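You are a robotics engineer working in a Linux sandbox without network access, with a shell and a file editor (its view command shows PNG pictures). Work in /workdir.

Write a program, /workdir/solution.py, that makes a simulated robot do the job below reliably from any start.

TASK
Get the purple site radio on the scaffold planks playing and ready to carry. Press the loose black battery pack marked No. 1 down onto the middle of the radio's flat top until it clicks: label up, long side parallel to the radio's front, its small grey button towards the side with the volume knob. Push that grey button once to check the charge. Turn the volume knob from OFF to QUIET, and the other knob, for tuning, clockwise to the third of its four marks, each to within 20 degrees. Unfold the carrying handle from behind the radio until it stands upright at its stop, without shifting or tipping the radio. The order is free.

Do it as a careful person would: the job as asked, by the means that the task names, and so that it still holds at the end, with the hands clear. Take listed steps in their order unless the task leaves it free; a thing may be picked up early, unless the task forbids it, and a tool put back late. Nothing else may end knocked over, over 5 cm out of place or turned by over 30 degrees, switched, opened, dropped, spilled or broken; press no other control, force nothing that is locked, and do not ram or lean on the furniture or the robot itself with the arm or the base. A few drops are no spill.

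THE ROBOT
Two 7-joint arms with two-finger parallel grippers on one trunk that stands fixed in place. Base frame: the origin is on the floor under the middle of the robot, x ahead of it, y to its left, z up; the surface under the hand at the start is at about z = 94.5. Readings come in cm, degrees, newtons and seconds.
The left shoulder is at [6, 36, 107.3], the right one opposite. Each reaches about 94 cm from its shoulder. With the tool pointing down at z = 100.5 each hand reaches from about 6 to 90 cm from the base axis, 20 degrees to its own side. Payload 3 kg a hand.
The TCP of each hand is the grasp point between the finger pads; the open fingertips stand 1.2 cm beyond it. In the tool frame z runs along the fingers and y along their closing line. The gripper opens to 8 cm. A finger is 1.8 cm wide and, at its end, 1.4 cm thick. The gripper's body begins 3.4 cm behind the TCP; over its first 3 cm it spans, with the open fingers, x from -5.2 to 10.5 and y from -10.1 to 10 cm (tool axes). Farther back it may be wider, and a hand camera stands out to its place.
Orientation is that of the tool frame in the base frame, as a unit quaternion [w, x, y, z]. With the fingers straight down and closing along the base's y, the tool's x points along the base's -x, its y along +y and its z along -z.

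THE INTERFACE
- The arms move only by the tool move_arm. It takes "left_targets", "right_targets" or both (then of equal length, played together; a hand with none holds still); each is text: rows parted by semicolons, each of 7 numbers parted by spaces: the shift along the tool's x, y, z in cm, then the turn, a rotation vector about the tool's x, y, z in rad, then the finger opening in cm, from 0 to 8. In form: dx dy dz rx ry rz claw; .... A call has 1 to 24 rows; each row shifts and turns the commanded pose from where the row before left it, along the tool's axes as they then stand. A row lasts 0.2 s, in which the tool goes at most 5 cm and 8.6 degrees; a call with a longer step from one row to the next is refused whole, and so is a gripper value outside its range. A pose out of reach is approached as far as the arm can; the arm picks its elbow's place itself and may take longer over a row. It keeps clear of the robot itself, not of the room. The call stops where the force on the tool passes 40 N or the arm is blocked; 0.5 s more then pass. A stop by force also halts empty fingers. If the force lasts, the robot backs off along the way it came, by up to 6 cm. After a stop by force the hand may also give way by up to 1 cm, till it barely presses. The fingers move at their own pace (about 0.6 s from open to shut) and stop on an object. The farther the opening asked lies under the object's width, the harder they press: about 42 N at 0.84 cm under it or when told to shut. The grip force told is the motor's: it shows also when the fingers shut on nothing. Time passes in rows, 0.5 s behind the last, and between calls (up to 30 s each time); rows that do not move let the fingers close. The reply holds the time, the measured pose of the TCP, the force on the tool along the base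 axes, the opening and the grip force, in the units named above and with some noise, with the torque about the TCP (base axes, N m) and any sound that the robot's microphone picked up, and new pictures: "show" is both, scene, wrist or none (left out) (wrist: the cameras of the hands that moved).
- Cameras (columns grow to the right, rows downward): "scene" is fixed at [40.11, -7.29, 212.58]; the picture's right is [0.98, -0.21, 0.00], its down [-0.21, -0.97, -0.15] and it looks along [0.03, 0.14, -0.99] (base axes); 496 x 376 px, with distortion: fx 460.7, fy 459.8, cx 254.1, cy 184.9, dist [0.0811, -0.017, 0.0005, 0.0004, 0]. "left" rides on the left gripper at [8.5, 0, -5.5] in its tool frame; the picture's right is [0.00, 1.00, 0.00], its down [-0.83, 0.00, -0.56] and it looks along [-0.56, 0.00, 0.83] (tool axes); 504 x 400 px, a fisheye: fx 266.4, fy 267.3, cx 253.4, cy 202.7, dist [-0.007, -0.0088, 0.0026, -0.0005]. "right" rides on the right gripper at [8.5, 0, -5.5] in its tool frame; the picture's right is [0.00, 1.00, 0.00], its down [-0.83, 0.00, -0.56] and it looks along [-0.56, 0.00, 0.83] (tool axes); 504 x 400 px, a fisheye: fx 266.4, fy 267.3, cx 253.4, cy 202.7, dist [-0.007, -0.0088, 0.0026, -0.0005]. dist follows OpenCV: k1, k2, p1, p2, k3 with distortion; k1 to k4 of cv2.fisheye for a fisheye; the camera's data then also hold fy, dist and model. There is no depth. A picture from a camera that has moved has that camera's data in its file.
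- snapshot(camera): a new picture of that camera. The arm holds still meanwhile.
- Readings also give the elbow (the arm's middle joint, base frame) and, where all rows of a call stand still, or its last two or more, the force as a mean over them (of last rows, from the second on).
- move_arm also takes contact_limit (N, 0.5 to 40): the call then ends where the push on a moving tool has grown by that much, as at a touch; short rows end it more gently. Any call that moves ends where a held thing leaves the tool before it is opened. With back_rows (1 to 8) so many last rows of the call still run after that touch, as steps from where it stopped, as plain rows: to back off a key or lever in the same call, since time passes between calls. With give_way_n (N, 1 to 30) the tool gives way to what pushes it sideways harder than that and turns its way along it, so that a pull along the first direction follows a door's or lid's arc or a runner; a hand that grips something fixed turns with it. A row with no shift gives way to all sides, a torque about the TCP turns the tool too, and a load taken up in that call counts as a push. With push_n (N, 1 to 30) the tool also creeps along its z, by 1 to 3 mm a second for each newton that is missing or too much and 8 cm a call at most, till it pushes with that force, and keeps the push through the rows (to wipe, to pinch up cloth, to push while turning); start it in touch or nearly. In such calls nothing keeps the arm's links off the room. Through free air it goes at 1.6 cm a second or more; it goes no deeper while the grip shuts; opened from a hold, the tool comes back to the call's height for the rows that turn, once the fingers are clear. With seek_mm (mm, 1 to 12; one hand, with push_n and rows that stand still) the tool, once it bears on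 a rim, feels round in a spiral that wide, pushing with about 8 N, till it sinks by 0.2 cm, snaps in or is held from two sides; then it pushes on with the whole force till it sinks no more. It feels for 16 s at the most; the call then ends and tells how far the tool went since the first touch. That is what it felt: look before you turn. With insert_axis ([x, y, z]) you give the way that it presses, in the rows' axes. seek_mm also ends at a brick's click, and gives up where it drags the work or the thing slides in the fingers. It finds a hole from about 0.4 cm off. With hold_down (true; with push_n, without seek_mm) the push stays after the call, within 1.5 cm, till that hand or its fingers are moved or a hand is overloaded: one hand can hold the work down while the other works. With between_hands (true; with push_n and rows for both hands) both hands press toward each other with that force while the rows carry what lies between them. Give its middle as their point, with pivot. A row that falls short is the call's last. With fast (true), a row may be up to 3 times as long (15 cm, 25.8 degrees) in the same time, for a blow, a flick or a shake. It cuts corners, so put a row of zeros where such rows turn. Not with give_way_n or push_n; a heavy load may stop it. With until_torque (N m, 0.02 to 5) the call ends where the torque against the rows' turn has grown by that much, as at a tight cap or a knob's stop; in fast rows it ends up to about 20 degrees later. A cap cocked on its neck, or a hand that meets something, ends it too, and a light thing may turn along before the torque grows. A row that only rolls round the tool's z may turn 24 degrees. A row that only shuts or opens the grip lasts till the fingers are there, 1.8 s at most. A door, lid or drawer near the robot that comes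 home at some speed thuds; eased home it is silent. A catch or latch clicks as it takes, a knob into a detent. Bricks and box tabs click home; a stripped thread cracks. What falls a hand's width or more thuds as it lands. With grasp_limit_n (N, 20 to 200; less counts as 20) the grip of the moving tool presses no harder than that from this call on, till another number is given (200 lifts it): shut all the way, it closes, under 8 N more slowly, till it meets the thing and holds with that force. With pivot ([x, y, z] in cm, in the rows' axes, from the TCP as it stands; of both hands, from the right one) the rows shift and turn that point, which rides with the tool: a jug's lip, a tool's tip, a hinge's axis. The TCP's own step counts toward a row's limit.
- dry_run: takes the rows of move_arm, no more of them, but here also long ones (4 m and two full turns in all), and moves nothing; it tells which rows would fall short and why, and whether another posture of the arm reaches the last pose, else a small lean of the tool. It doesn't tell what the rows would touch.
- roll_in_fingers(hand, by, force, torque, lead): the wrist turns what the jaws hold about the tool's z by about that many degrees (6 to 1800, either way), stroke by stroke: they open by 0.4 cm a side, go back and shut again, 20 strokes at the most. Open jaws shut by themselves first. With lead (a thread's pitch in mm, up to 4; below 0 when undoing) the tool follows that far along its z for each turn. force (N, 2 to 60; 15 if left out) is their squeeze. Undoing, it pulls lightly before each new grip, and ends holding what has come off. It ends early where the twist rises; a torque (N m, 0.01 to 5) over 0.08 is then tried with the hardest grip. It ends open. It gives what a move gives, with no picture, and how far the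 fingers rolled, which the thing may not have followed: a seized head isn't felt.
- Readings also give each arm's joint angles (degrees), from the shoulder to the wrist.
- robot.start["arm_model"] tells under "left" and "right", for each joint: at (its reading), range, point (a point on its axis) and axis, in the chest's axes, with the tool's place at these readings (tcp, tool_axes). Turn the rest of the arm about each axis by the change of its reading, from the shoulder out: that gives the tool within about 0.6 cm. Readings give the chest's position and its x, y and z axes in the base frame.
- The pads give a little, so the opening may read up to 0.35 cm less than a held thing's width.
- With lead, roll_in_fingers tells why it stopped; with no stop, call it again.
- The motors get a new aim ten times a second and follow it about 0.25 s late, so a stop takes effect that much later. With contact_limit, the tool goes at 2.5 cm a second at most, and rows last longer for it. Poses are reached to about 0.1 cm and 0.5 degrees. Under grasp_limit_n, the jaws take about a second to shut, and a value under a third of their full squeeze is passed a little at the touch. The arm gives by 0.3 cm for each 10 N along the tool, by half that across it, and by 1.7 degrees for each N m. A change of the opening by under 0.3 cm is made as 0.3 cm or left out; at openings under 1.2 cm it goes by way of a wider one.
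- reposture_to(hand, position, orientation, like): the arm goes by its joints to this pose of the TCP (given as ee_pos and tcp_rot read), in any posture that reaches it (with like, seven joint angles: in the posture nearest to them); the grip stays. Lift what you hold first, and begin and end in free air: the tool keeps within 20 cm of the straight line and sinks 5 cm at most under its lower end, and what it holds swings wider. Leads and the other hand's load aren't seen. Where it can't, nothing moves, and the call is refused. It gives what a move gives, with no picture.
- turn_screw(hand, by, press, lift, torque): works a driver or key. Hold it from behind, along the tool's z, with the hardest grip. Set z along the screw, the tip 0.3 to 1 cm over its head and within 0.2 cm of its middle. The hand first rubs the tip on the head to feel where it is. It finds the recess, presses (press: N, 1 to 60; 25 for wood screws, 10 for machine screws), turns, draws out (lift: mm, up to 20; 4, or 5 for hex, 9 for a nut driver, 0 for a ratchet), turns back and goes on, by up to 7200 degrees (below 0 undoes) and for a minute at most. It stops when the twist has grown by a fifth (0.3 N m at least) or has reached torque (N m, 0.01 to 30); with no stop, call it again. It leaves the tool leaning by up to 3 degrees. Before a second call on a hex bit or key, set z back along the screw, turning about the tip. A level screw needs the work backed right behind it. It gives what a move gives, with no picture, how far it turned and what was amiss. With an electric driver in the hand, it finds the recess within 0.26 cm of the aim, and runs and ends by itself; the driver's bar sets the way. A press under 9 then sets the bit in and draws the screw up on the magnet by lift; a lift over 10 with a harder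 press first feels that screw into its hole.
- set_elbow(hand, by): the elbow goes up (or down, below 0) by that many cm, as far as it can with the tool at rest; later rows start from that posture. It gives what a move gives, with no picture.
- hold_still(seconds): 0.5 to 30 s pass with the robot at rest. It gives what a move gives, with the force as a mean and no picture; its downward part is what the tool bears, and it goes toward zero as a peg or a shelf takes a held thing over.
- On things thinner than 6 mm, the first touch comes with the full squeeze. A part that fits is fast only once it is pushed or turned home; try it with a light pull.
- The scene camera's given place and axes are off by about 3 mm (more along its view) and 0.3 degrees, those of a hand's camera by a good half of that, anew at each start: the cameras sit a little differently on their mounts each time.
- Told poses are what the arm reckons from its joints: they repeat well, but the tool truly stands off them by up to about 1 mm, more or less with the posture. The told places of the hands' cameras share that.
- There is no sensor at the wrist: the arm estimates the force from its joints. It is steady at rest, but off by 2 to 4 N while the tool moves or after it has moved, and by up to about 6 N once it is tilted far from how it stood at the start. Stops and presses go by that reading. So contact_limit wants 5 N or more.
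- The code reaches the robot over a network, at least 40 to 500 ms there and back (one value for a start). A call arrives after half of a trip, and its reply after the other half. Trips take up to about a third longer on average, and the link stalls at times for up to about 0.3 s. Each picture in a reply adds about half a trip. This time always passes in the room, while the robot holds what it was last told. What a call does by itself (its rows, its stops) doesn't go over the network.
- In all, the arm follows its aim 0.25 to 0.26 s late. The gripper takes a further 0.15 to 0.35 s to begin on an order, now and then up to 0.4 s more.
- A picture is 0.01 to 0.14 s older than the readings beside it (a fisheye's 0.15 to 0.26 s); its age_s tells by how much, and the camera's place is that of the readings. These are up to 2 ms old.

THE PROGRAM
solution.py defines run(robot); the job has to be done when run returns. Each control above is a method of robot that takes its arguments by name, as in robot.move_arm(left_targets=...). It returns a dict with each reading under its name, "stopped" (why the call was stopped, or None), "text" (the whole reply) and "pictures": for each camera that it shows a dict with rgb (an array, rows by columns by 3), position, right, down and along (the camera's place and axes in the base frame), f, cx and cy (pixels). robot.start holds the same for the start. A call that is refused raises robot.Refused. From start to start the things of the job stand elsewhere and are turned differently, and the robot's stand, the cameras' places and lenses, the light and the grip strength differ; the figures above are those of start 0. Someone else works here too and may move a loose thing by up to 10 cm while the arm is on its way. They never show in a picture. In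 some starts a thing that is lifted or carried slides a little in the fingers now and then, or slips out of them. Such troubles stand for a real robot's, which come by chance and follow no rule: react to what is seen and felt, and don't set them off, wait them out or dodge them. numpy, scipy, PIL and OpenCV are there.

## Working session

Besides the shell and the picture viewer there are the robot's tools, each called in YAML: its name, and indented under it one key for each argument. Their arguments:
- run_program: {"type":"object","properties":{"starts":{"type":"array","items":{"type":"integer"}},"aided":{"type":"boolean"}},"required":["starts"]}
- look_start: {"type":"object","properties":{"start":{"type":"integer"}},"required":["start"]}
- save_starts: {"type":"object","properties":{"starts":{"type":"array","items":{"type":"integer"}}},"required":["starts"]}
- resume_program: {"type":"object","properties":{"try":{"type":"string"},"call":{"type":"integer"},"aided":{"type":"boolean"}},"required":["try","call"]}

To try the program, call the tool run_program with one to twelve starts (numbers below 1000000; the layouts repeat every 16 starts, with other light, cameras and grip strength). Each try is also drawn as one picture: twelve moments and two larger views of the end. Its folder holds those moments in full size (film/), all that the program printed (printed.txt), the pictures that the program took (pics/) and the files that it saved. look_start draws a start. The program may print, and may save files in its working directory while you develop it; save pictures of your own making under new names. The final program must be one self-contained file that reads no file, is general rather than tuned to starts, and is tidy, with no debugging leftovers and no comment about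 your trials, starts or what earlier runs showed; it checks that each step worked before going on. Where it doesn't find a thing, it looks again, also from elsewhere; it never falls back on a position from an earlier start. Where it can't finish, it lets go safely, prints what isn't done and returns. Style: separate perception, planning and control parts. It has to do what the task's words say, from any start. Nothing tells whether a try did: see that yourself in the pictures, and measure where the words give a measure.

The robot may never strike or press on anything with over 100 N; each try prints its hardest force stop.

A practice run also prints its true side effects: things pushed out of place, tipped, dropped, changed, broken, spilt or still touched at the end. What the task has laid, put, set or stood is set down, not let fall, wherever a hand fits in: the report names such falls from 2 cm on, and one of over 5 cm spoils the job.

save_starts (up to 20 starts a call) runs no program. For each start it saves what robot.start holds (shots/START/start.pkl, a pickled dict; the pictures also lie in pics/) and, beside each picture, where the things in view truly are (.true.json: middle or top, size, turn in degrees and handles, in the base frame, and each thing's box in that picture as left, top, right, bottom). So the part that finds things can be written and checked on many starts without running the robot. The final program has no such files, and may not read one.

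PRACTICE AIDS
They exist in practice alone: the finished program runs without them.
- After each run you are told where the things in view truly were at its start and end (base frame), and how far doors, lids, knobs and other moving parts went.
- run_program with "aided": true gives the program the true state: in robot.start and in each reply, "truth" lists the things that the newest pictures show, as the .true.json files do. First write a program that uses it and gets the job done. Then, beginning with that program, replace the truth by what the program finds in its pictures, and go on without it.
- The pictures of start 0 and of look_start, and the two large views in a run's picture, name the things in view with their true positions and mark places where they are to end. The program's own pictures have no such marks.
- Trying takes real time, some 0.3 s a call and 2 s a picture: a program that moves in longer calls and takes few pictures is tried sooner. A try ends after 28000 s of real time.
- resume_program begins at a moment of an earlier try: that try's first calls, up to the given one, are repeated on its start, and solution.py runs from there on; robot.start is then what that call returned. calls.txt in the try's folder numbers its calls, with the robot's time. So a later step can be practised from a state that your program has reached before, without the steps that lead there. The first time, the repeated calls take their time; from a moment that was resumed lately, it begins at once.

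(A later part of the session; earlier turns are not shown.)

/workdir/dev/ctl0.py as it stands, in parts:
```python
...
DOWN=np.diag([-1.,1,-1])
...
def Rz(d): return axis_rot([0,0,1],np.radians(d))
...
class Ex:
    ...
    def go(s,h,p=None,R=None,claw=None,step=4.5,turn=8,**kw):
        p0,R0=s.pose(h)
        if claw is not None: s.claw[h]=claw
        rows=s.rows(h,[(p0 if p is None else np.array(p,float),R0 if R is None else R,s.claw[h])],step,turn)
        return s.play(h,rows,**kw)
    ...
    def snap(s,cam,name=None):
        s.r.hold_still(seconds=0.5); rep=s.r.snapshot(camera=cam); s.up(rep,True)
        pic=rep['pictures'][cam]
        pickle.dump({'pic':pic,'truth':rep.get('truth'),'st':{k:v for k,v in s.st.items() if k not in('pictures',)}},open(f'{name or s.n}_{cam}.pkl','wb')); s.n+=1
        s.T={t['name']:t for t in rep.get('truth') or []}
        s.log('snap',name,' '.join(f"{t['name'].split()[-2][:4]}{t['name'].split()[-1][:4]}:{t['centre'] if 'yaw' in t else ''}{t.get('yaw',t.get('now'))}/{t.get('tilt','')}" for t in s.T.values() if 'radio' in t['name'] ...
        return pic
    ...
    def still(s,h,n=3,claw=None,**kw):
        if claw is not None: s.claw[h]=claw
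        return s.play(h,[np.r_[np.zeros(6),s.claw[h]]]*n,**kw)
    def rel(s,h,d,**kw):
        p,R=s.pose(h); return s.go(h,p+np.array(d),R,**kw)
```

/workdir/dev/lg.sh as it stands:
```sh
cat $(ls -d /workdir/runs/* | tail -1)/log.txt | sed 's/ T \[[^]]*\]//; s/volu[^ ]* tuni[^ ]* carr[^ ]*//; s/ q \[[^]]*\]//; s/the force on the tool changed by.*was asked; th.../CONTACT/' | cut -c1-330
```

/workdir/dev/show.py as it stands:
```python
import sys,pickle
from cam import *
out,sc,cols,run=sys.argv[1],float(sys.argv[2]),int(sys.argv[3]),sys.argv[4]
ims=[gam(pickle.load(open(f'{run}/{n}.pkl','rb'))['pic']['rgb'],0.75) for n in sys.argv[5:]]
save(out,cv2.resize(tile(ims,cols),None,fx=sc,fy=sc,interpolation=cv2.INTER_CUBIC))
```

```bash
cd /workdir; tail -n +12 $(ls -d /workdir/runs/* | tail -1)/log.txt | cut -c1-200; cd dev;  python3 show.py /tmp/a.png 1.0 3 $(ls -d /workdir/runs/* | tail -1) f0_right f2_right f4_right
```

```text
l 12 {'contact_limit': 6} > 112.8 [58.05, 10.97, 127.81] F [-1.0, 0.4, 0.3] T [-0.16, -0.28, -0.02] w 0.0 29.7 q [12, 5, 15, 82, -1, 93, -63] stopped in row 10 (left hand): the force on the tool chang
l 20 {'push_n': 30} > 117.4 [57.88, 10.98, 127.79] F [-1.8, 0.6, 28.9] T [0.11, -0.07, -0.01] w 0.0 29.3 q [12, 5, 15, 83, -1, 92, -63]  
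l 1  > 118.2 [57.9, 10.98, 127.79] F [-1.6, 1.4, 33.9] T [0.14, 0.03, -0.02] w 0.0 29.8 q [12, 5, 15, 83, -1, 92, -63]  
snap p siteradi:[56.6, 11.3, 108.3]-90.0/0 gaugbutt:-0.0/ voluknob:0.0/ tuniknob:0.0/ carrhand:-0.0/ battpack:[57.9, 11.3, 123.6]-90.0/0
l 3  > 120.7 [58.28, 10.95, 137.86] F [-1.7, -1.0, -1.0] T [0.01, -0.42, -0.04] w 0.0 29.3 q [16, 19, 16, 46, -6, 115, -62]  
repost > 123.6 [29.92, 0.04, 120.01] F [-0.1, -0.6, 2.1] T [0.19, 0.1, 0.62] w 8.0 0.0 q [74, -29, 9, 152, -91, 80, -56]  
r 4  > 124.9 [34.16, 11.13, 110.0] F [0.5, -1.9, 3.9] T [0.22, 0.33, 0.63] w 8.0 0.1 q [70, 2, 10, 134, -98, 84, -43]  
snap f0 siteradi:[56.6, 11.3, 108.3]-90.0/0 gaugbutt:-0.0/ voluknob:0.0/ tuniknob:0.0/ carrhand:-0.0/ battpack:[58.0, 11.3, 123.6]-90.0/0
r 12  > 129.1 [41.93, 16.34, 107.94] F [-0.8, -1.7, 3.4] T [0.06, 0.38, 0.58] w 2.96 0.1 q [64, 15, 9, 121, -105, 79, 47]  
snap f1 siteradi:[56.6, 11.3, 108.3]-90.0/0 gaugbutt:-0.0/ voluknob:0.0/ tuniknob:0.0/ carrhand:-0.0/ battpack:[58.0, 11.3, 123.6]-90.0/0
r 11 {'contact_limit': 6} > 133.1 [47.4, 16.42, 108.0] F [-2.1, -1.7, 3.6] T [0.13, 0.31, 0.41] w 2.96 0.6 q [63, 17, 3, 116, -108, 74, 46]  
snap f2 siteradi:[56.6, 11.3, 108.3]-90.0/0 gaugbutt:-0.0/ voluknob:-0.0/ tuniknob:0.0/ carrhand:-0.0/ battpack:[58.0, 11.3, 123.6]-90.0/0
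r 1 {'grasp_limit_n': 20} > 136.0 [47.41, 16.39, 108.01] F [-2.4, -0.2, 3.4] T [0.13, 0.35, 0.45] w 0.9 20.7 q [63, 17, 3, 116, -108, 74, 46]  
r 3  > 137.2 [47.41, 16.39, 108.01] F [-2.3, -0.2, 3.4] T [0.13, 0.37, 0.46] w 0.9 20.4 q [63, 17, 3, 116, -108, 74, 46]  
r 6  > 138.9 [47.41, 16.39, 108.03] F [-3.8, -1.5, 4.0] T [0.04, 0.28, 0.64] w 0.9 19.9 q [62, 17, 5, 116, -108, 74, 76]  
snap f3 siteradi:[56.6, 11.3, 108.3]-90.0/0 gaugbutt:-0.0/ voluknob:30.0/ tuniknob:0.0/ carrhand:-0.0/ battpack:[58.0, 11.3, 123.6]-90.0/0
r 5  > 141.7 [47.41, 16.35, 108.07] F [-2.6, 3.6, 3.7] T [0.17, 0.45, 0.47] w 0.9 20.5 q [60, 17, 6, 117, -108, 74, 106]  
snap f3 siteradi:[56.6, 11.3, 108.3]-90.0/0 gaugbutt:-0.0/ voluknob:60.0/ tuniknob:0.0/ carrhand:-0.0/ battpack:[58.0, 11.3, 123.6]-90.0/0
r 5  > 147.0 [47.28, 16.3, 108.2] F [-3.4, 2.3, 9.3] T [0.07, 0.37, 0.21] w 0.9 20.7 q [133, 80, -91, 122, -30, 13, 111]  ['heard: click']
snap f3 siteradi:[56.5, 11.3, 108.3]-90.0/1 gaugbutt:-0.0/ voluknob:90.3/ tuniknob:0.0/ carrhand:-0.0/ battpack:[57.7, 11.3, 123.6]-90.0/1
r 1  > 149.8 [47.29, 16.29, 108.22] F [0.9, -0.7, 3.3] T [0.1, 0.29, 0.33] w 3.0 0.0 q [133, 80, -91, 122, -30, 13, 111]  
r 2  > 150.8 [44.8, 15.95, 108.18] F [1.8, -1.7, 2.8] T [0.21, 0.44, 0.47] w 3.0 0.0 q [138, 82, -91, 125, -23, 14, 106]  ["right hand out of reach, approached as far as the arm can: row 2 (row 2: the
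r 12  > 154.2 [38.0, 16.55, 108.05] F [6.0, 5.2, 17.3] T [0.88, 1.24, -0.2] w 3.0 0.0 q [146, 52, -84, 124, -63, 39, 40]  ['the right forearm leant on something, up to 31 N', 'hardest press of base, t
r 12  > 157.2 [33.83, 11.2, 109.57] F [3.3, -1.1, 3.1] T [0.32, 0.44, 0.49] w 3.0 0.0 q [162, 40, -91, 136, -77, 49, -44]  ['hardest press of base, trunk or arm so far: 31 N']
snap f4 siteradi:[56.6, 11.3, 108.3]-90.0/0 gaugbutt:-0.0/ voluknob:90.3/ tuniknob:0.0/ carrhand:-0.0/ battpack:[58.0, 11.3, 123.6]-90.0/0
l 3  > 159.5 [57.97, 1.92, 131.93] F [-1.5, 0.4, 0.0] T [-0.24, -0.28, -0.12] w 0.0 28.9 q [22, 21, 18, 53, -7, 106, -54]  ['hardest press of base, trunk or arm so far: 31 N']
l 2  > 160.6 [58.03, 2.12, 124.6] F [-0.7, -2.3, -0.3] T [0.06, -0.39, -0.1] w 0.0 29.2 q [18, 13, 18, 76, -4, 91, -54]  ['hardest press of base, trunk or arm so far: 31 N']
l 13 {'contact_limit': 5} > 163.8 [58.05, 5.94, 124.48] F [-0.7, -3.3, 0.4] T [0.13, -0.35, -0.17] w 0.0 29.7 q [16, 9, 16, 82, -2, 90, -58]  ['hardest press of base, trunk or arm so far: 31 N']
snap p siteradi:[56.6, 11.3, 108.3]-90.0/0 gaugbutt:-0.0/ voluknob:90.3/ tuniknob:0.0/ carrhand:-0.0/ battpack:[58.0, 12.5, 123.6]-90.0/0
l 1  > 165.7 [58.01, 6.15, 124.51] F [-0.6, -1.5, 0.7] T [-0.03, -0.37, -0.16] w 0.0 30.0 q [15, 8, 16, 82, -2, 90, -59]  ['hardest press of base, trunk or arm so far: 31 N']
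snap p siteradi:[56.6, 11.3, 108.3]-90.0/0 gaugbutt:-0.0/ voluknob:90.2/ tuniknob:0.0/ carrhand:-0.0/ battpack:[58.0, 12.7, 123.6]-90.0/0
l 1  > 167.7 [57.99, 6.37, 124.47] F [-0.1, -1.1, -1.2] T [0.05, -0.34, -0.18] w 0.0 29.7 q [15, 8, 16, 83, -2, 89, -59]  ['hardest press of base, trunk or arm so far: 31 N']
snap p siteradi:[56.6, 11.3, 108.3]-90.0/0 gaugbutt:-0.0/ voluknob:90.2/ tuniknob:0.0/ carrhand:-0.0/ battpack:[58.0, 13.0, 123.6]-90.0/0
l 1  > 169.8 [58.01, 6.6, 124.47] F [0.0, -1.1, -0.1] T [0.05, -0.27, -0.12] w 0.0 29.4 q [15, 8, 16, 83, -2, 89, -59]  ['hardest press of base, trunk or arm so far: 31 N']
snap p siteradi:[56.6, 11.3, 108.3]-90.0/0 gaugbutt:-0.0/ voluknob:90.2/ tuniknob:0.0/ carrhand:-0.0/ battpack:[58.0, 13.2, 123.6]-90.0/0
snap f5 siteradi:[56.6, 11.3, 108.3]-90.0/0 gaugbutt:-0.0/ voluknob:90.2/ tuniknob:0.0/ carrhand:-0.0/ battpack:[58.0, 13.2, 123.6]-90.0/0
```

View /tmp/a.png

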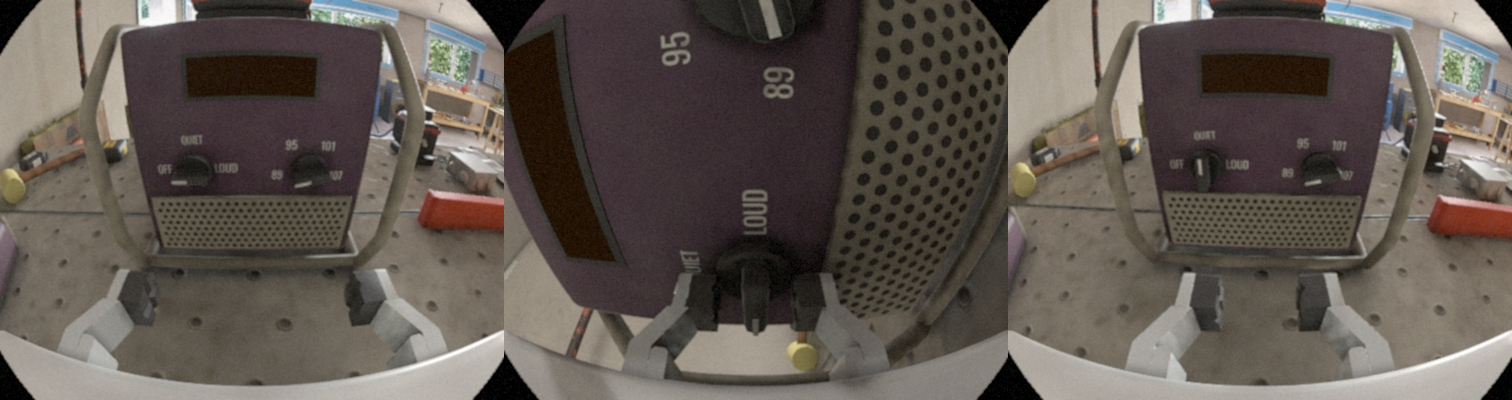

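```bash
cd /workdir/dev && cat > e5.py <<'EOF'
def run(robot):
    E=Ex(robot)
    c=np.array([56.6,11.3,0]); R=Rz(-90)@DOWN
    E.go('left',[57.8,11.3,130],R,claw=8); E.still('left',1)
    E.go('left',[57.8,11.3,124.7],R,step=0.5,contact_limit=8); E.still('left',1,claw=0)
    E.rel('left',[0,0,0.8])
    E.go('left',[c[0]+1.45,11.2,125.3],R,step=0.5)
    E.rel('left',[0,0,-3],step=0.3,contact_limit=6)
    E.still('left',1,claw=8); E.rel('left',[0,0,6]); E.still('left',1,claw=0); E.snap('left','p')
    for step in [0.6,1.0,1.4]:
        E.go('left',[c[0]+1.5,10.8,129],R); E.go('left',[c[0]+1.5,10.8,129],R)
        r=E.go('left',[c[0]+1.5,10.8,123.3],R,step=step); E.snap('left','p')
        if 'heard' in r['text']: break
EOF
cat kin.py ctl0.py e5.py > ../solution.py
```

```text
(no output)
```

resume_program:
  try: "004_start5"
  call: 88
  aided: true

```text
start 5: the program ran to its end; ended at 123 s after 27 calls; force stops 3, the hardest at 59 N; side effects: battery is still touched; picture: runs/015_start5/film.png
truly, at the start (base frame, cm): site radio middle [56.6, 11.3, 108.3], turned -90.0 degrees; battery gauge button middle [46.0, -8.0, 100.7], slid to -0.0 (shut 0.0, open 0.3); radio volume knob middle [48.5, 16.3, 108.0], turned to 0.0 degrees (shut 0.0, open 180.0); radio tuning knob middle [48.5, 6.3, 108.0], turned to 0.0 degrees (shut 0.0, open 210.0); radio carrying handle middle [76.2, 11.3, 118.8], turned to -0.0 degrees (shut 0.0, open 90.0)
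truly, at the end (base frame, cm): site radio middle [56.5, 11.3, 108.3], turned -90.0 degrees; battery gauge button middle [57.7, 13.4, 126.9], slid to -0.0 (shut 0.0, open 0.3); radio volume knob middle [48.4, 16.3, 108.0], turned to 0.0 degrees (shut 0.0, open 180.0); radio tuning knob middle [48.4, 6.3, 108.0], turned to 0.0 degrees (shut 0.0, open 210.0); radio carrying handle middle [76.1, 11.3, 118.9], turned to -0.0 degrees (shut 0.0, open 90.0); battery pack middle [57.7, 11.4, 123.6], turned -90.0 degrees; adhesive cartridge middle [85.8, 9.2, 96.9], turned 93.0 degrees; masking tape roll middle [85.4, 26.8, 96.9], turned 0.0 degrees
truly, parts that move: battery gauge button slides from 0 (shut) to 3 (open) mm: -0 at the start, -0 to -0 on the way, -0 at the end; radio volume knob turns from 0 (shut) to 180 (open) degrees: 0 at the start, 0 to 0 on the way, 0 at the end; radio tuning knob turns from 0 (shut) to 210 (open) degrees: 0 at the start, 0 to 0 on the way, 0 at the end; radio carrying handle turns from 0 (shut) to 90 (open) degrees: -0 at the start, -0 to -0 on the way, -0 at the end
```

```bash
cd /workdir; bash dev/lg.sh | tail -n +11 | cut -c1-250
```

```text
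snap p siteradi:[56.6, 11.3, 108.3]-90.0/0 gaugbutt:-0.0/  battpack:[58.0, 11.4, 123.6]-90.0/0
l 1  > 110.9 [58.1, 10.76, 129.04] F [-0.2, -0.6, -0.7] w 0.0 27.8  
l 1  > 111.7 [58.11, 10.78, 128.9] F [-1.6, -0.3, -1.1] w 0.0 28.0  
l 10  > 113.7 [57.93, 10.94, 127.83] F [-1.8, 0.8, 1.6] w 1.0 0.1 stopped in row 8 (left hand): the force on the tool passed its limit at 52 N (the readings ['stops so far: 1, the hardest at 52 N']
snap p siteradi:[56.6, 11.3, 108.3]-90.0/0 gaugbutt:-0.0/  battpack:[57.8, 11.4, 123.6]-90.0/0
l 1  > 115.7 [58.11, 10.66, 128.89] F [-1.0, 0.1, 0.2] w 0.0 0.1  ['stops so far: 1, the hardest at 52 N']
l 1  > 116.5 [58.12, 10.82, 129.07] F [-0.6, -0.3, 0.4] w 0.0 0.1  ['stops so far: 1, the hardest at 52 N']
l 6  > 118.0 [57.91, 10.92, 127.82] F [-0.4, 1.6, 5.5] w 0.0 0.1 stopped in row 5 (left hand): the force on the tool passed its limit at 54 N (the readings ['stops so far: 2, the hardest at 54 N']
snap p siteradi:[56.6, 11.3, 108.3]-90.0/0 gaugbutt:-0.0/  battpack:[57.7, 11.4, 123.6]-90.0/0
l 1  > 120.0 [58.13, 10.75, 128.9] F [-1.5, -0.6, 1.0] w 0.0 0.0  ['stops so far: 2, the hardest at 54 N']
l 1  > 120.7 [58.14, 10.74, 129.01] F [-0.9, -0.4, -0.1] w 0.0 0.1  ['stops so far: 2, the hardest at 54 N']
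l 5  > 122.1 [58.0, 10.88, 127.8] F [0.5, 1.3, 2.9] w 0.0 0.1 stopped in row 5 (left hand): the force on the tool passed its limit at 59 N (the readings ['stops so far: 3, the hardest at 59 N']
snap p siteradi:[56.5, 11.3, 108.3]-90.0/0 gaugbutt:-0.0/  battpack:[57.7, 11.4, 123.6]-90.0/0
```

```bash
cd /workdir; ls; ls dev runs; cat dev/kin.py dev/ctl0.py dev/cam.py
```

```text
dev
pics
runs
shots
solution.py
start0
dev:
cam.py
ctl0.py
e1.py
e2.py
e3.py
e4.py
e5.py
e6.py
kin.py
lg.sh
mont.py
show.py
t1.py
t2.py
t3.py
t4.py
t5.py

runs:
002_start0
003_start5
004_start5
005_start5
006_start5
007_start5
008_start5
009_start5
010_start5
011_start5
012_start14
013_start5
014_start5
015_start5
import numpy as np
from scipy.spatial.transform import Rotation as Rot

def rotvec(v):
    return Rot.from_rotvec(v).as_matrix()

def axis_rot(a, t):
    K = np.array([[0, -a[2], a[1]], [a[2], 0, -a[0]], [-a[1], a[0], 0]])
    return np.eye(3) + np.sin(t) * K + (1 - np.cos(t)) * K @ K

class ArmModel:
    def __init__(self, start, hand):
        m = start["arm_model"][hand]
        origin = np.array(start["chest position"], float)
        chest = np.array(start["chest axes"], float).T
        self.at = np.radians(m["at"])
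        self.low, self.high = np.radians(m["range"]).T
        self.points = np.array(m["point"]) @ chest.T + origin
        axes = np.array(m["axis"]) @ chest.T
        self.axes = axes / np.linalg.norm(axes, axis=1, keepdims=True)
        self.tcp = chest @ np.array(m["tcp"]) + origin
        self.tool = Rot.from_matrix(chest @ np.array(m["tool_axes"]).T).as_matrix()

    def forward(self, q):
        R, t = np.eye(3), np.zeros(3)
        points, axes = [], []
        for p, a, d in zip(self.points, self.axes, q - self.at):
            points.append(R @ p + t)
            axes.append(R @ a)
            J = axis_rot(a, d)
            t = t + R @ (p - J @ p)
            R = R @ J
        return R @ self.tcp + t, R @ self.tool, np.array(points), np.array(axes)

    def solve(self, pos, R, seed, margin=0.05, it=80):
        q = np.array(seed, float)
        for _ in range(it):
            p, Rn, pts, ax = self.forward(q)
            e = np.r_[pos - p, 30 * Rot.from_matrix(R @ Rn.T).as_rotvec()]
            if np.linalg.norm(e) < 0.02:
                return q
            J = np.vstack([np.cross(ax, p - pts).T, 30 * ax.T])
            dq = J.T @ np.linalg.solve(J @ J.T + 4 * np.eye(6), e)
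            q = np.clip(q + dq * min(1, 0.4 / np.abs(dq).max()), self.low + margin, self.high - margin)
        return None
import pickle, time
np.set_printoptions(precision=2,suppress=True,linewidth=160)
DOWN=np.diag([-1.,1,-1])
def q2R(q): return Rot.from_quat([q[1],q[2],q[3],q[0]]).as_matrix()
def R2q(R):
    x,y,z,w=Rot.from_matrix(R).as_quat(); return [float(w),float(x),float(y),float(z)]
def Rz(d): return axis_rot([0,0,1],np.radians(d))
def Ry(d): return axis_rot([0,1,0],np.radians(d))
def Rx(d): return axis_rot([1,0,0],np.radians(d))
class Ex:
    def __init__(s,robot):
        s.r=robot; s.st=dict(robot.start); s.n=0; s.claw={h:robot.start.get(h+'_grip_width',8.) for h in('left','right')}
        s.claw={h:8. if c>7.8 else c for h,c in s.claw.items()}
    def up(s,rep,quiet=False):
        s.st.update(rep); s.last=rep
        if not quiet:
            h=s.h; known=('time_s','left_','right_','chest','left joints','right joints')
            extra=[l for l in rep['text'].split('\n') if not l.startswith(known)]
            s.log(s.cmd,'>',rep['time_s'],rep[h+'_ee_pos'],'F',rep[h+'_force'],'T',rep[h+'_torque'],'w',rep[h+'_grip_width'],rep[h+'_finger_force'],'q',[round(v) for v in rep[h+'_joint angles']],(rep['stopped'] or '')[:90],[e[:200] for e in extra if not e.startswith('stopped')] or '')
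        return rep
    def log(s,*a): print(*a,file=open('log.txt','a'))
    def pose(s,h): return np.array(s.st[h+'_ee_pos']),q2R(s.st[h+'_tcp_rot'])
    def rows(s,h,way,step=4.5,turn=8):
        p,R=s.pose(h); rows=[]
        for p1,R1,c in way:
            rv=Rot.from_matrix(R.T@R1).as_rotvec()
            n=max(1,int(np.ceil(max(np.linalg.norm(p1-p)/step,np.degrees(np.linalg.norm(rv))/turn))))
            d=(p1-p)/n
            for i in range(n):
                rows.append(np.r_[R.T@d,rv/n,c]); R=R@rotvec(rv/n)
            p=np.array(p1,float)
        return rows
    def go(s,h,p=None,R=None,claw=None,step=4.5,turn=8,**kw):
        p0,R0=s.pose(h)
        if claw is not None: s.claw[h]=claw
        rows=s.rows(h,[(p0 if p is None else np.array(p,float),R0 if R is None else R,s.claw[h])],step,turn)
        return s.play(h,rows,**kw)
    def play(s,h,rows,**kw):
        for i in range(0,len(rows),24):
            t='; '.join(' '.join(f'{v:.4f}' for v in r) for r in rows[i:i+24])
            s.h=h; s.cmd=f'{h[0]} {len(rows[i:i+24])} {kw or str()}'
            rep=s.up(s.r.move_arm(**{h+'_targets':t},**kw))
            if rep['stopped']: break
        return rep
    def rep(s,h,p,R,like=None):
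        kw={} if like is None else {'like':[float(v) for v in like]}
        s.h=h; s.cmd='repost'
        return s.up(s.r.reposture_to(hand=h,position=[float(v) for v in p],orientation=R2q(R),**kw))
    def snap(s,cam,name=None):
        s.r.hold_still(seconds=0.5); rep=s.r.snapshot(camera=cam); s.up(rep,True)
        pic=rep['pictures'][cam]
        pickle.dump({'pic':pic,'truth':rep.get('truth'),'st':{k:v for k,v in s.st.items() if k not in('pictures',)}},open(f'{name or s.n}_{cam}.pkl','wb')); s.n+=1
        s.T={t['name']:t for t in rep.get('truth') or []}
        s.log('snap',name,' '.join(f"{t['name'].split()[-2][:4]}{t['name'].split()[-1][:4]}:{t['centre'] if 'yaw' in t else ''}{t.get('yaw',t.get('now'))}/{t.get('tilt','')}" for t in s.T.values() if 'radio' in t['name'] or 'batt' in t['name']))
        return pic
    def truth(s):
        return {t['name']:t for t in s.r.start['truth']}
    def still(s,h,n=3,claw=None,**kw):
        if claw is not None: s.claw[h]=claw
        return s.play(h,[np.r_[np.zeros(6),s.claw[h]]]*n,**kw)
    def rel(s,h,d,**kw):
        p,R=s.pose(h); return s.go(h,p+np.array(d),R,**kw)
import numpy as np, cv2
class Cam:
    def __init__(s,p):
        s.rgb=np.asarray(p['rgb']); s.pos=np.array(p['position'],float)
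        s.R=np.array([p['right'],p['down'],p['along']],float)
        s.f=np.array([p['f'],p.get('fy',p['f'])]); s.c=np.array([p['cx'],p['cy']]); s.k=np.array(p.get('dist',[0]*5),float); s.fish=p.get('model')=='fisheye'
    def project(s,P):
        P=np.asarray(P,float); v=(P-s.pos)@s.R.T; k=s.k
        if s.fish:
            r=np.hypot(v[...,0],v[...,1])+1e-9; t=np.arctan2(r,v[...,2]); t2=t*t
            xy=v[...,:2]*(t*(1+t2*(k[0]+t2*(k[1]+t2*(k[2]+t2*k[3]))))/r)[...,None]
        else:
            x,y=v[...,0]/v[...,2],v[...,1]/v[...,2]; r2=np.minimum(x*x+y*y,2); g=1+r2*(k[0]+r2*(k[1]+r2*k[4]))
            xy=np.stack([x*g+2*k[2]*x*y+k[3]*(r2+2*x*x),y*g+k[2]*(r2+2*y*y)+2*k[3]*x*y],-1)
        return xy*s.f+s.c
    def ray(s,uv):
        uv=np.array(uv,float).reshape(-1,1,2); K=np.array([[s.f[0],0,s.c[0]],[0,s.f[1],s.c[1]],[0,0,1]])
        n=(cv2.fisheye.undistortPoints(uv,K,s.k[:4]) if s.fish else cv2.undistortPoints(uv,K,s.k)).reshape(-1,2)
        d=np.c_[n,np.ones(len(n))]@s.R
        return d/np.linalg.norm(d,axis=1,keepdims=True)
    def hit(s,uv,p0,n):
        d=s.ray(uv); n=np.array(n,float); return s.pos+d*(((np.array(p0)-s.pos)@n)/(d@n))[:,None]
    def plane(s,o,u,v,ur,vr,res):
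        a,b=np.meshgrid(np.arange(ur[0],ur[1],res),np.arange(vr[0],vr[1],res))
        P=np.array(o,float)+a[...,None]*np.array(u,float)+b[...,None]*np.array(v,float)
        m=s.project(P).astype(np.float32)
        return cv2.remap(s.rgb,m[...,0],m[...,1],cv2.INTER_CUBIC)
def grid(im,ur,vr,res,step,fu=lambda a:a,fv=lambda a:a,col=(0,255,255)):
    im=im.copy(); ov=im.copy()
    for a in np.arange(np.ceil(ur[0]/step)*step,ur[1],step):
        x=int(round((a-ur[0])/res)); cv2.line(ov,(x,0),(x,im.shape[0]),col,1); cv2.putText(im,f'{fu(a):g}',(x+1,10),0,0.35,col,1);cv2.putText(ov,f'{fu(a):g}',(x+1,10),0,0.35,col,1)
    for a in np.arange(np.ceil(vr[0]/step)*step,vr[1],step):
        y=int(round((a-vr[0])/res)); cv2.line(ov,(0,y),(im.shape[1],y),col,1); cv2.putText(im,f'{fv(a):g}',(0,y-2),0,0.35,col,1);cv2.putText(ov,f'{fv(a):g}',(0,y-2),0,0.35,col,1)
    return cv2.addWeighted(im,0.75,ov,0.25,0)
def gam(im,g=0.6): return (255*(im/255.)**g).astype(np.uint8)
def save(f,im): cv2.imwrite(f,im[...,::-1])
def tile(ims,cols):
    h=max(i.shape[0] for i in ims); w=max(i.shape[1] for i in ims)
    ims=[cv2.copyMakeBorder(i,0,h-i.shape[0],0,w-i.shape[1],0) for i in ims]
    while len(ims)%cols: ims.append(np.zeros_like(ims[0]))
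    return np.vstack([np.hstack(ims[i:i+cols]) for i in range(0,len(ims),cols)])
```

```bash
cd /workdir; cat dev/e3.py; cat shots/5/pics/000_scene.true.json; ls shots/5/pics
```

```text
def run(robot):
    E=Ex(robot)
    T=E.truth(); c=np.array(T['site radio']['centre']); b=np.array([48,-8,100.3])
    E.go('left',[25,40,140],DOWN)
    E.go('right',[48,-20,125],Rz(90)@DOWN)
    G=Rx(15)@Rz(90)@DOWN
    E.go('right',[48,-12,110],G,claw=6.6); E.snap('right','drag0')
    E.go('right',[48,-7.5,103],G)
    E.go('right',[48,-7.5,100],G,step=0.4,contact_limit=6)
    E.rel('right',[0,0,-0.5]); E.still('right')
    E.rel('right',[0,-3,0],step=0.5); E.snap('right','drag1')
    E.rel('right',[0,-3.5,0],step=0.5); E.snap('right','drag2')
    E.rel('right',[0,0,8]); E.snap('right','drag3')
    b=np.array(E.T['battery pack']['centre']); yaw=E.T['battery pack']['yaw']
    E.go('right',[b[0],b[1],128]); E.go('right',[b[0],b[1],128],Rz(yaw)@DOWN,claw=8)
    E.snap('right','bat0')
    E.go('right',[b[0],b[1],110]); E.snap('right','bat1')
    E.go('right',[b[0],b[1],103]); E.snap('right','bat2')
    E.go('right',[b[0],b[1],98.6],step=0.5,contact_limit=8); E.snap('right','bat3')
    E.still('right',1,claw=0); E.still('right'); E.snap('right','bat4')
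    E.rel('right',[0,0,4],step=1); E.snap('right','bat5')
    E.go('right',[b[0],b[1],128],step=3); E.snap('right','bat6')
    E.go('right',[c[0]-4,c[1]-6,128],DOWN,step=3); E.snap('right','bat7')
    E.go('right',[c[0]-4,c[1]-6,123],DOWN,step=0.4,contact_limit=6); E.still('right'); E.snap('right','bat8')
    E.still('right',1,claw=8); E.rel('right',[0,0,4.5],step=1); E.snap('right','bat9')
    E.go('right',[35,-25,135])
    b=np.array(E.T['battery pack']['centre']); yaw=E.T['battery pack']['yaw']
    E.go('left',[b[0],b[1],138],Rz(yaw)@DOWN); E.snap('left','seat0')
    E.go('left',[b[0],b[1],129]); E.snap('left','seat1')
    E.go('left',[b[0],b[1],b[2]+1.2],step=0.5,contact_limit=8)
    E.still('left',1,claw=0); E.rel('left',[0,0,2],step=1); E.snap('left','seat2')
    E.go('left',[c[0]+1.2,c[1],b[2]+3.2],Rz(-90)@DOWN,step=2); E.snap('left','seat3')
    E.rel('left',[0,0,-3],step=0.3,contact_limit=6); E.still('left'); E.snap('left','seat4')
    for k in range(5):
        E.rel('left',[0,0,-0.2]); E.still('left')
    E.snap('left','seat5')
    E.rel('left',[0,0,0.8])
    E.still('left',1,claw=8); E.rel('left',[0,0,10],step=2); E.snap('left','seat6')
{"time_s": 0.0, "things": [{"name": "site radio", "centre": [56.6, 11.3, 108.3], "size": [27.2, 22.3, 28.0], "yaw": -90.0, "tilt": 0, "foot_top_z": [94.3, 122.3], "box": [231, 103, 374, 264]}, {"name": "battery gauge button", "centre": [46.0, -8.0, 100.7], "moves": "slides", "axis": [0.0, 0.0, -1.0], "now": -0.0, "shut_open": [0.0, 0.3], "box": [272, 286, 278, 291]}, {"name": "radio volume knob", "centre": [48.5, 16.3, 108.0], "handles": [[47.7, 16.3, 108.0]], "moves": "turns", "axis": [1.0, 0.0, 0.0], "pivot": [49.5, 16.3, 108.0], "now": 0.0, "shut_open": [0.0, 180.0], "box": [245, 173, 260, 189]}, {"name": "radio tuning knob",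 "centre": [48.5, 6.3, 108.0], "handles": [[47.7, 6.3, 108.0]], "moves": "turns", "axis": [1.0, 0.0, 0.0], "pivot": [49.5, 6.3, 108.0], "now": 0.0, "shut_open": [0.0, 210.0], "box": [259, 215, 273, 231]}, {"name": "radio carrying handle", "centre": [76.2, 11.3, 118.8], "handles": [[79.5, 11.3, 118.8]], "moves": "turns", "axis": [0.0, -1.0, 0.0], "pivot": [64.0, 11.3, 118.8], "now": -0.0, "shut_open": [0.0, 90.0], "box": [332, 116, 422, 209]}]}000_left.json
000_left.png
000_left.true.json
000_right.json
000_right.png
000_right.true.json
000_scene.json
000_scene.png
000_scene.true.json
```

look_start:
  start: 5

```text
time_s: 0.0
left_ee_pos: [36.59, 18.62, 143.96]
left_tcp_rot: [0.0, 0.0, 1.0, -0.001]
left_force: [0.0, 0.0, 0.0]
left_torque: [0.0, 0.0, 0.0]
left_grip_width: 8.0
left_finger_force: 0.0
left_joint angles: [14.6, -22.1, 9.4, 84.3, 4.0, 117.4, 25.2]
left_elbow: [1.5, 35.8, 139.6]
right_ee_pos: [32.51, -8.49, 143.89]
right_tcp_rot: [0.0, 0.0, 1.0, 0.0]
right_force: [0.0, 0.0, 0.0]
right_torque: [0.0, 0.0, 0.0]
right_grip_width: 8.0
right_finger_force: 0.0
right_joint angles: [32.9, -17.0, 9.2, 79.9, 3.0, 116.9, 43.1]
right_elbow: [4.1, -35.7, 139.91]
chest position: [0.01, -0.02, 107.29]
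chest axes: [[1.0, 0.0, 0.0], [0.0, 1.0, 0.0], [0.0, 0.0, 1.0]]
pictures: runs/016_start5/pics/000_scene.png, runs/016_start5/pics/000_right.png, runs/016_start5/pics/000_left.png
```

```bash
cd /workdir; ls runs/015_start5 runs/004_start5 runs/004_start5/film; cat runs/015_start5/log.txt | cut -c1-220 | tail -40
```

```text
runs/004_start5:
bat0_right.pkl
bat1_right.pkl
bat2_right.pkl
bat3_right.pkl
bat4_right.pkl
bat5_right.pkl
bat6_right.pkl
bat7_right.pkl
bat8_right.pkl
bat9_right.pkl
calls.txt
drag0_right.pkl
drag1_right.pkl
drag2_right.pkl
drag3_right.pkl
film
film.png
log.txt
pics
printed.txt
seat0_left.pkl
seat1_left.pkl
seat2_left.pkl
seat3_left.pkl
seat4_left.pkl
seat5_left.pkl
seat6_left.pkl
solution.py

runs/004_start5/film:
00_0s.png
01_12s.png
02_17s.png
03_31s.png
04_36s.png
05_50s.png
06_55s.png
07_67s.png
08_74s.png
09_85s.png
10_90s.png
11_96s.png

runs/015_start5:
calls.txt
film
film.png
log.txt
p_left.pkl
pics
printed.txt
solution.py
l 2  > 96.9 [57.83, 11.28, 130.11] F [-0.3, -1.4, 0.3] T [0.14, -0.09, -0.08] w 8.0 0.0 q [12, 6, 15, 77, -2, 97, -64]  
l 1  > 97.7 [57.84, 11.25, 130.1] F [-0.2, -1.2, 0.1] T [0.12, -0.09, -0.09] w 8.0 0.0 q [12, 6, 15, 77, -2, 97, -64]  
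l 11 {'contact_limit': 8} > 100.4 [57.86, 11.19, 124.68] F [-0.5, -0.3, -0.4] T [0.0, -0.23, 0.03] w 8.0 0.1 q [12, 3, 14, 89, -1, 88, -64]  
l 1  > 102.1 [57.85, 11.19, 124.69] F [0.0, 0.3, 0.3] T [0.13, -0.52, -0.02] w 7.2 37.9 q [12, 3, 14, 89, -1, 88, -64]  
l 1  > 102.8 [57.86, 11.2, 125.23] F [-1.2, -0.2, -7.2] T [-0.03, -0.4, -0.11] w 7.2 37.9 q [12, 4, 14, 87, -1, 89, -64]  
l 1  > 103.6 [58.02, 11.28, 125.55] F [-1.5, -2.0, -6.6] T [-0.03, -0.35, -0.09] w 7.2 37.9 q [12, 4, 14, 87, -1, 89, -64]  
l 10 {'contact_limit': 6} > 105.2 [58.06, 11.26, 124.71] F [-0.7, -0.9, -5.3] T [-0.09, -0.26, -0.03] w 7.2 38.5 q [12, 3, 14, 89, -1, 88, -64] stopped in row 5 (left hand): the force on the tool changed by as much as wa
l 1  > 106.4 [58.06, 11.26, 124.73] F [-0.9, -1.4, 0.1] T [-0.09, -0.35, -0.08] w 8.0 0.0 q [12, 3, 14, 89, -1, 88, -64]  
l 2  > 107.4 [57.98, 11.29, 130.7] F [0.1, -0.8, -0.7] T [0.08, -0.35, -0.16] w 8.0 0.0 q [12, 7, 15, 76, -2, 98, -63]  
l 1  > 109.0 [58.03, 11.27, 130.7] F [-1.1, -0.4, 0.4] T [-0.03, -0.46, -0.14] w 0.0 27.5 q [12, 7, 15, 75, -2, 98, -63]  
snap p siteradi:[56.6, 11.3, 108.3]-90.0/0 gaugbutt:-0.0/ voluknob:0.0/ tuniknob:0.0/ carrhand:-0.0/ battpack:[58.0, 11.4, 123.6]-90.0/0
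l 1  > 110.9 [58.1, 10.76, 129.04] F [-0.2, -0.6, -0.7] T [-0.13, -0.34, -0.22] w 0.0 27.8 q [12, 7, 15, 78, -2, 96, -63]  
l 1  > 111.7 [58.11, 10.78, 128.9] F [-1.6, -0.3, -1.1] T [-0.16, -0.44, -0.11] w 0.0 28.0 q [12, 7, 15, 78, -2, 96, -63]  
l 10  > 113.7 [57.93, 10.94, 127.83] F [-1.8, 0.8, 1.6] T [0.0, -0.24, -0.13] w 1.0 0.1 q [12, 4, 15, 83, -2, 92, -64] stopped in row 8 (left hand): the force on the tool passed its limit at 52 N (the readings ['stops so
snap p siteradi:[56.6, 11.3, 108.3]-90.0/0 gaugbutt:-0.0/ voluknob:0.0/ tuniknob:0.0/ carrhand:-0.0/ battpack:[57.8, 11.4, 123.6]-90.0/0
l 1  > 115.7 [58.11, 10.66, 128.89] F [-1.0, 0.1, 0.2] T [0.05, -0.24, -0.07] w 0.0 0.1 q [12, 7, 15, 78, -2, 96, -63]  ['stops so far: 1, the hardest at 52 N']
l 1  > 116.5 [58.12, 10.82, 129.07] F [-0.6, -0.3, 0.4] T [0.11, -0.21, -0.09] w 0.0 0.1 q [12, 7, 15, 78, -2, 96, -63]  ['stops so far: 1, the hardest at 52 N']
l 6  > 118.0 [57.91, 10.92, 127.82] F [-0.4, 1.6, 5.5] T [0.02, -0.15, -0.1] w 0.0 0.1 q [12, 4, 15, 83, -1, 92, -63] stopped in row 5 (left hand): the force on the tool passed its limit at 54 N (the readings ['stops so 
snap p siteradi:[56.6, 11.3, 108.3]-90.0/0 gaugbutt:-0.0/ voluknob:0.0/ tuniknob:0.0/ carrhand:-0.0/ battpack:[57.7, 11.4, 123.6]-90.0/0
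l 1  > 120.0 [58.13, 10.75, 128.9] F [-1.5, -0.6, 1.0] T [-0.06, -0.35, -0.28] w 0.0 0.0 q [12, 6, 15, 79, -2, 95, -63]  ['stops so far: 2, the hardest at 54 N']
l 1  > 120.7 [58.14, 10.74, 129.01] F [-0.9, -0.4, -0.1] T [-0.12, -0.4, -0.13] w 0.0 0.1 q [12, 7, 15, 78, -2, 96, -63]  ['stops so far: 2, the hardest at 54 N']
l 5  > 122.1 [58.0, 10.88, 127.8] F [0.5, 1.3, 2.9] T [0.03, -0.04, 0.06] w 0.0 0.1 q [12, 5, 15, 83, -1, 92, -63] stopped in row 5 (left hand): the force on the tool passed its limit at 59 N (the readings ['stops so far
snap p siteradi:[56.5, 11.3, 108.3]-90.0/0 gaugbutt:-0.0/ voluknob:0.0/ tuniknob:0.0/ carrhand:-0.0/ battpack:[57.7, 11.4, 123.6]-90.0/0
```

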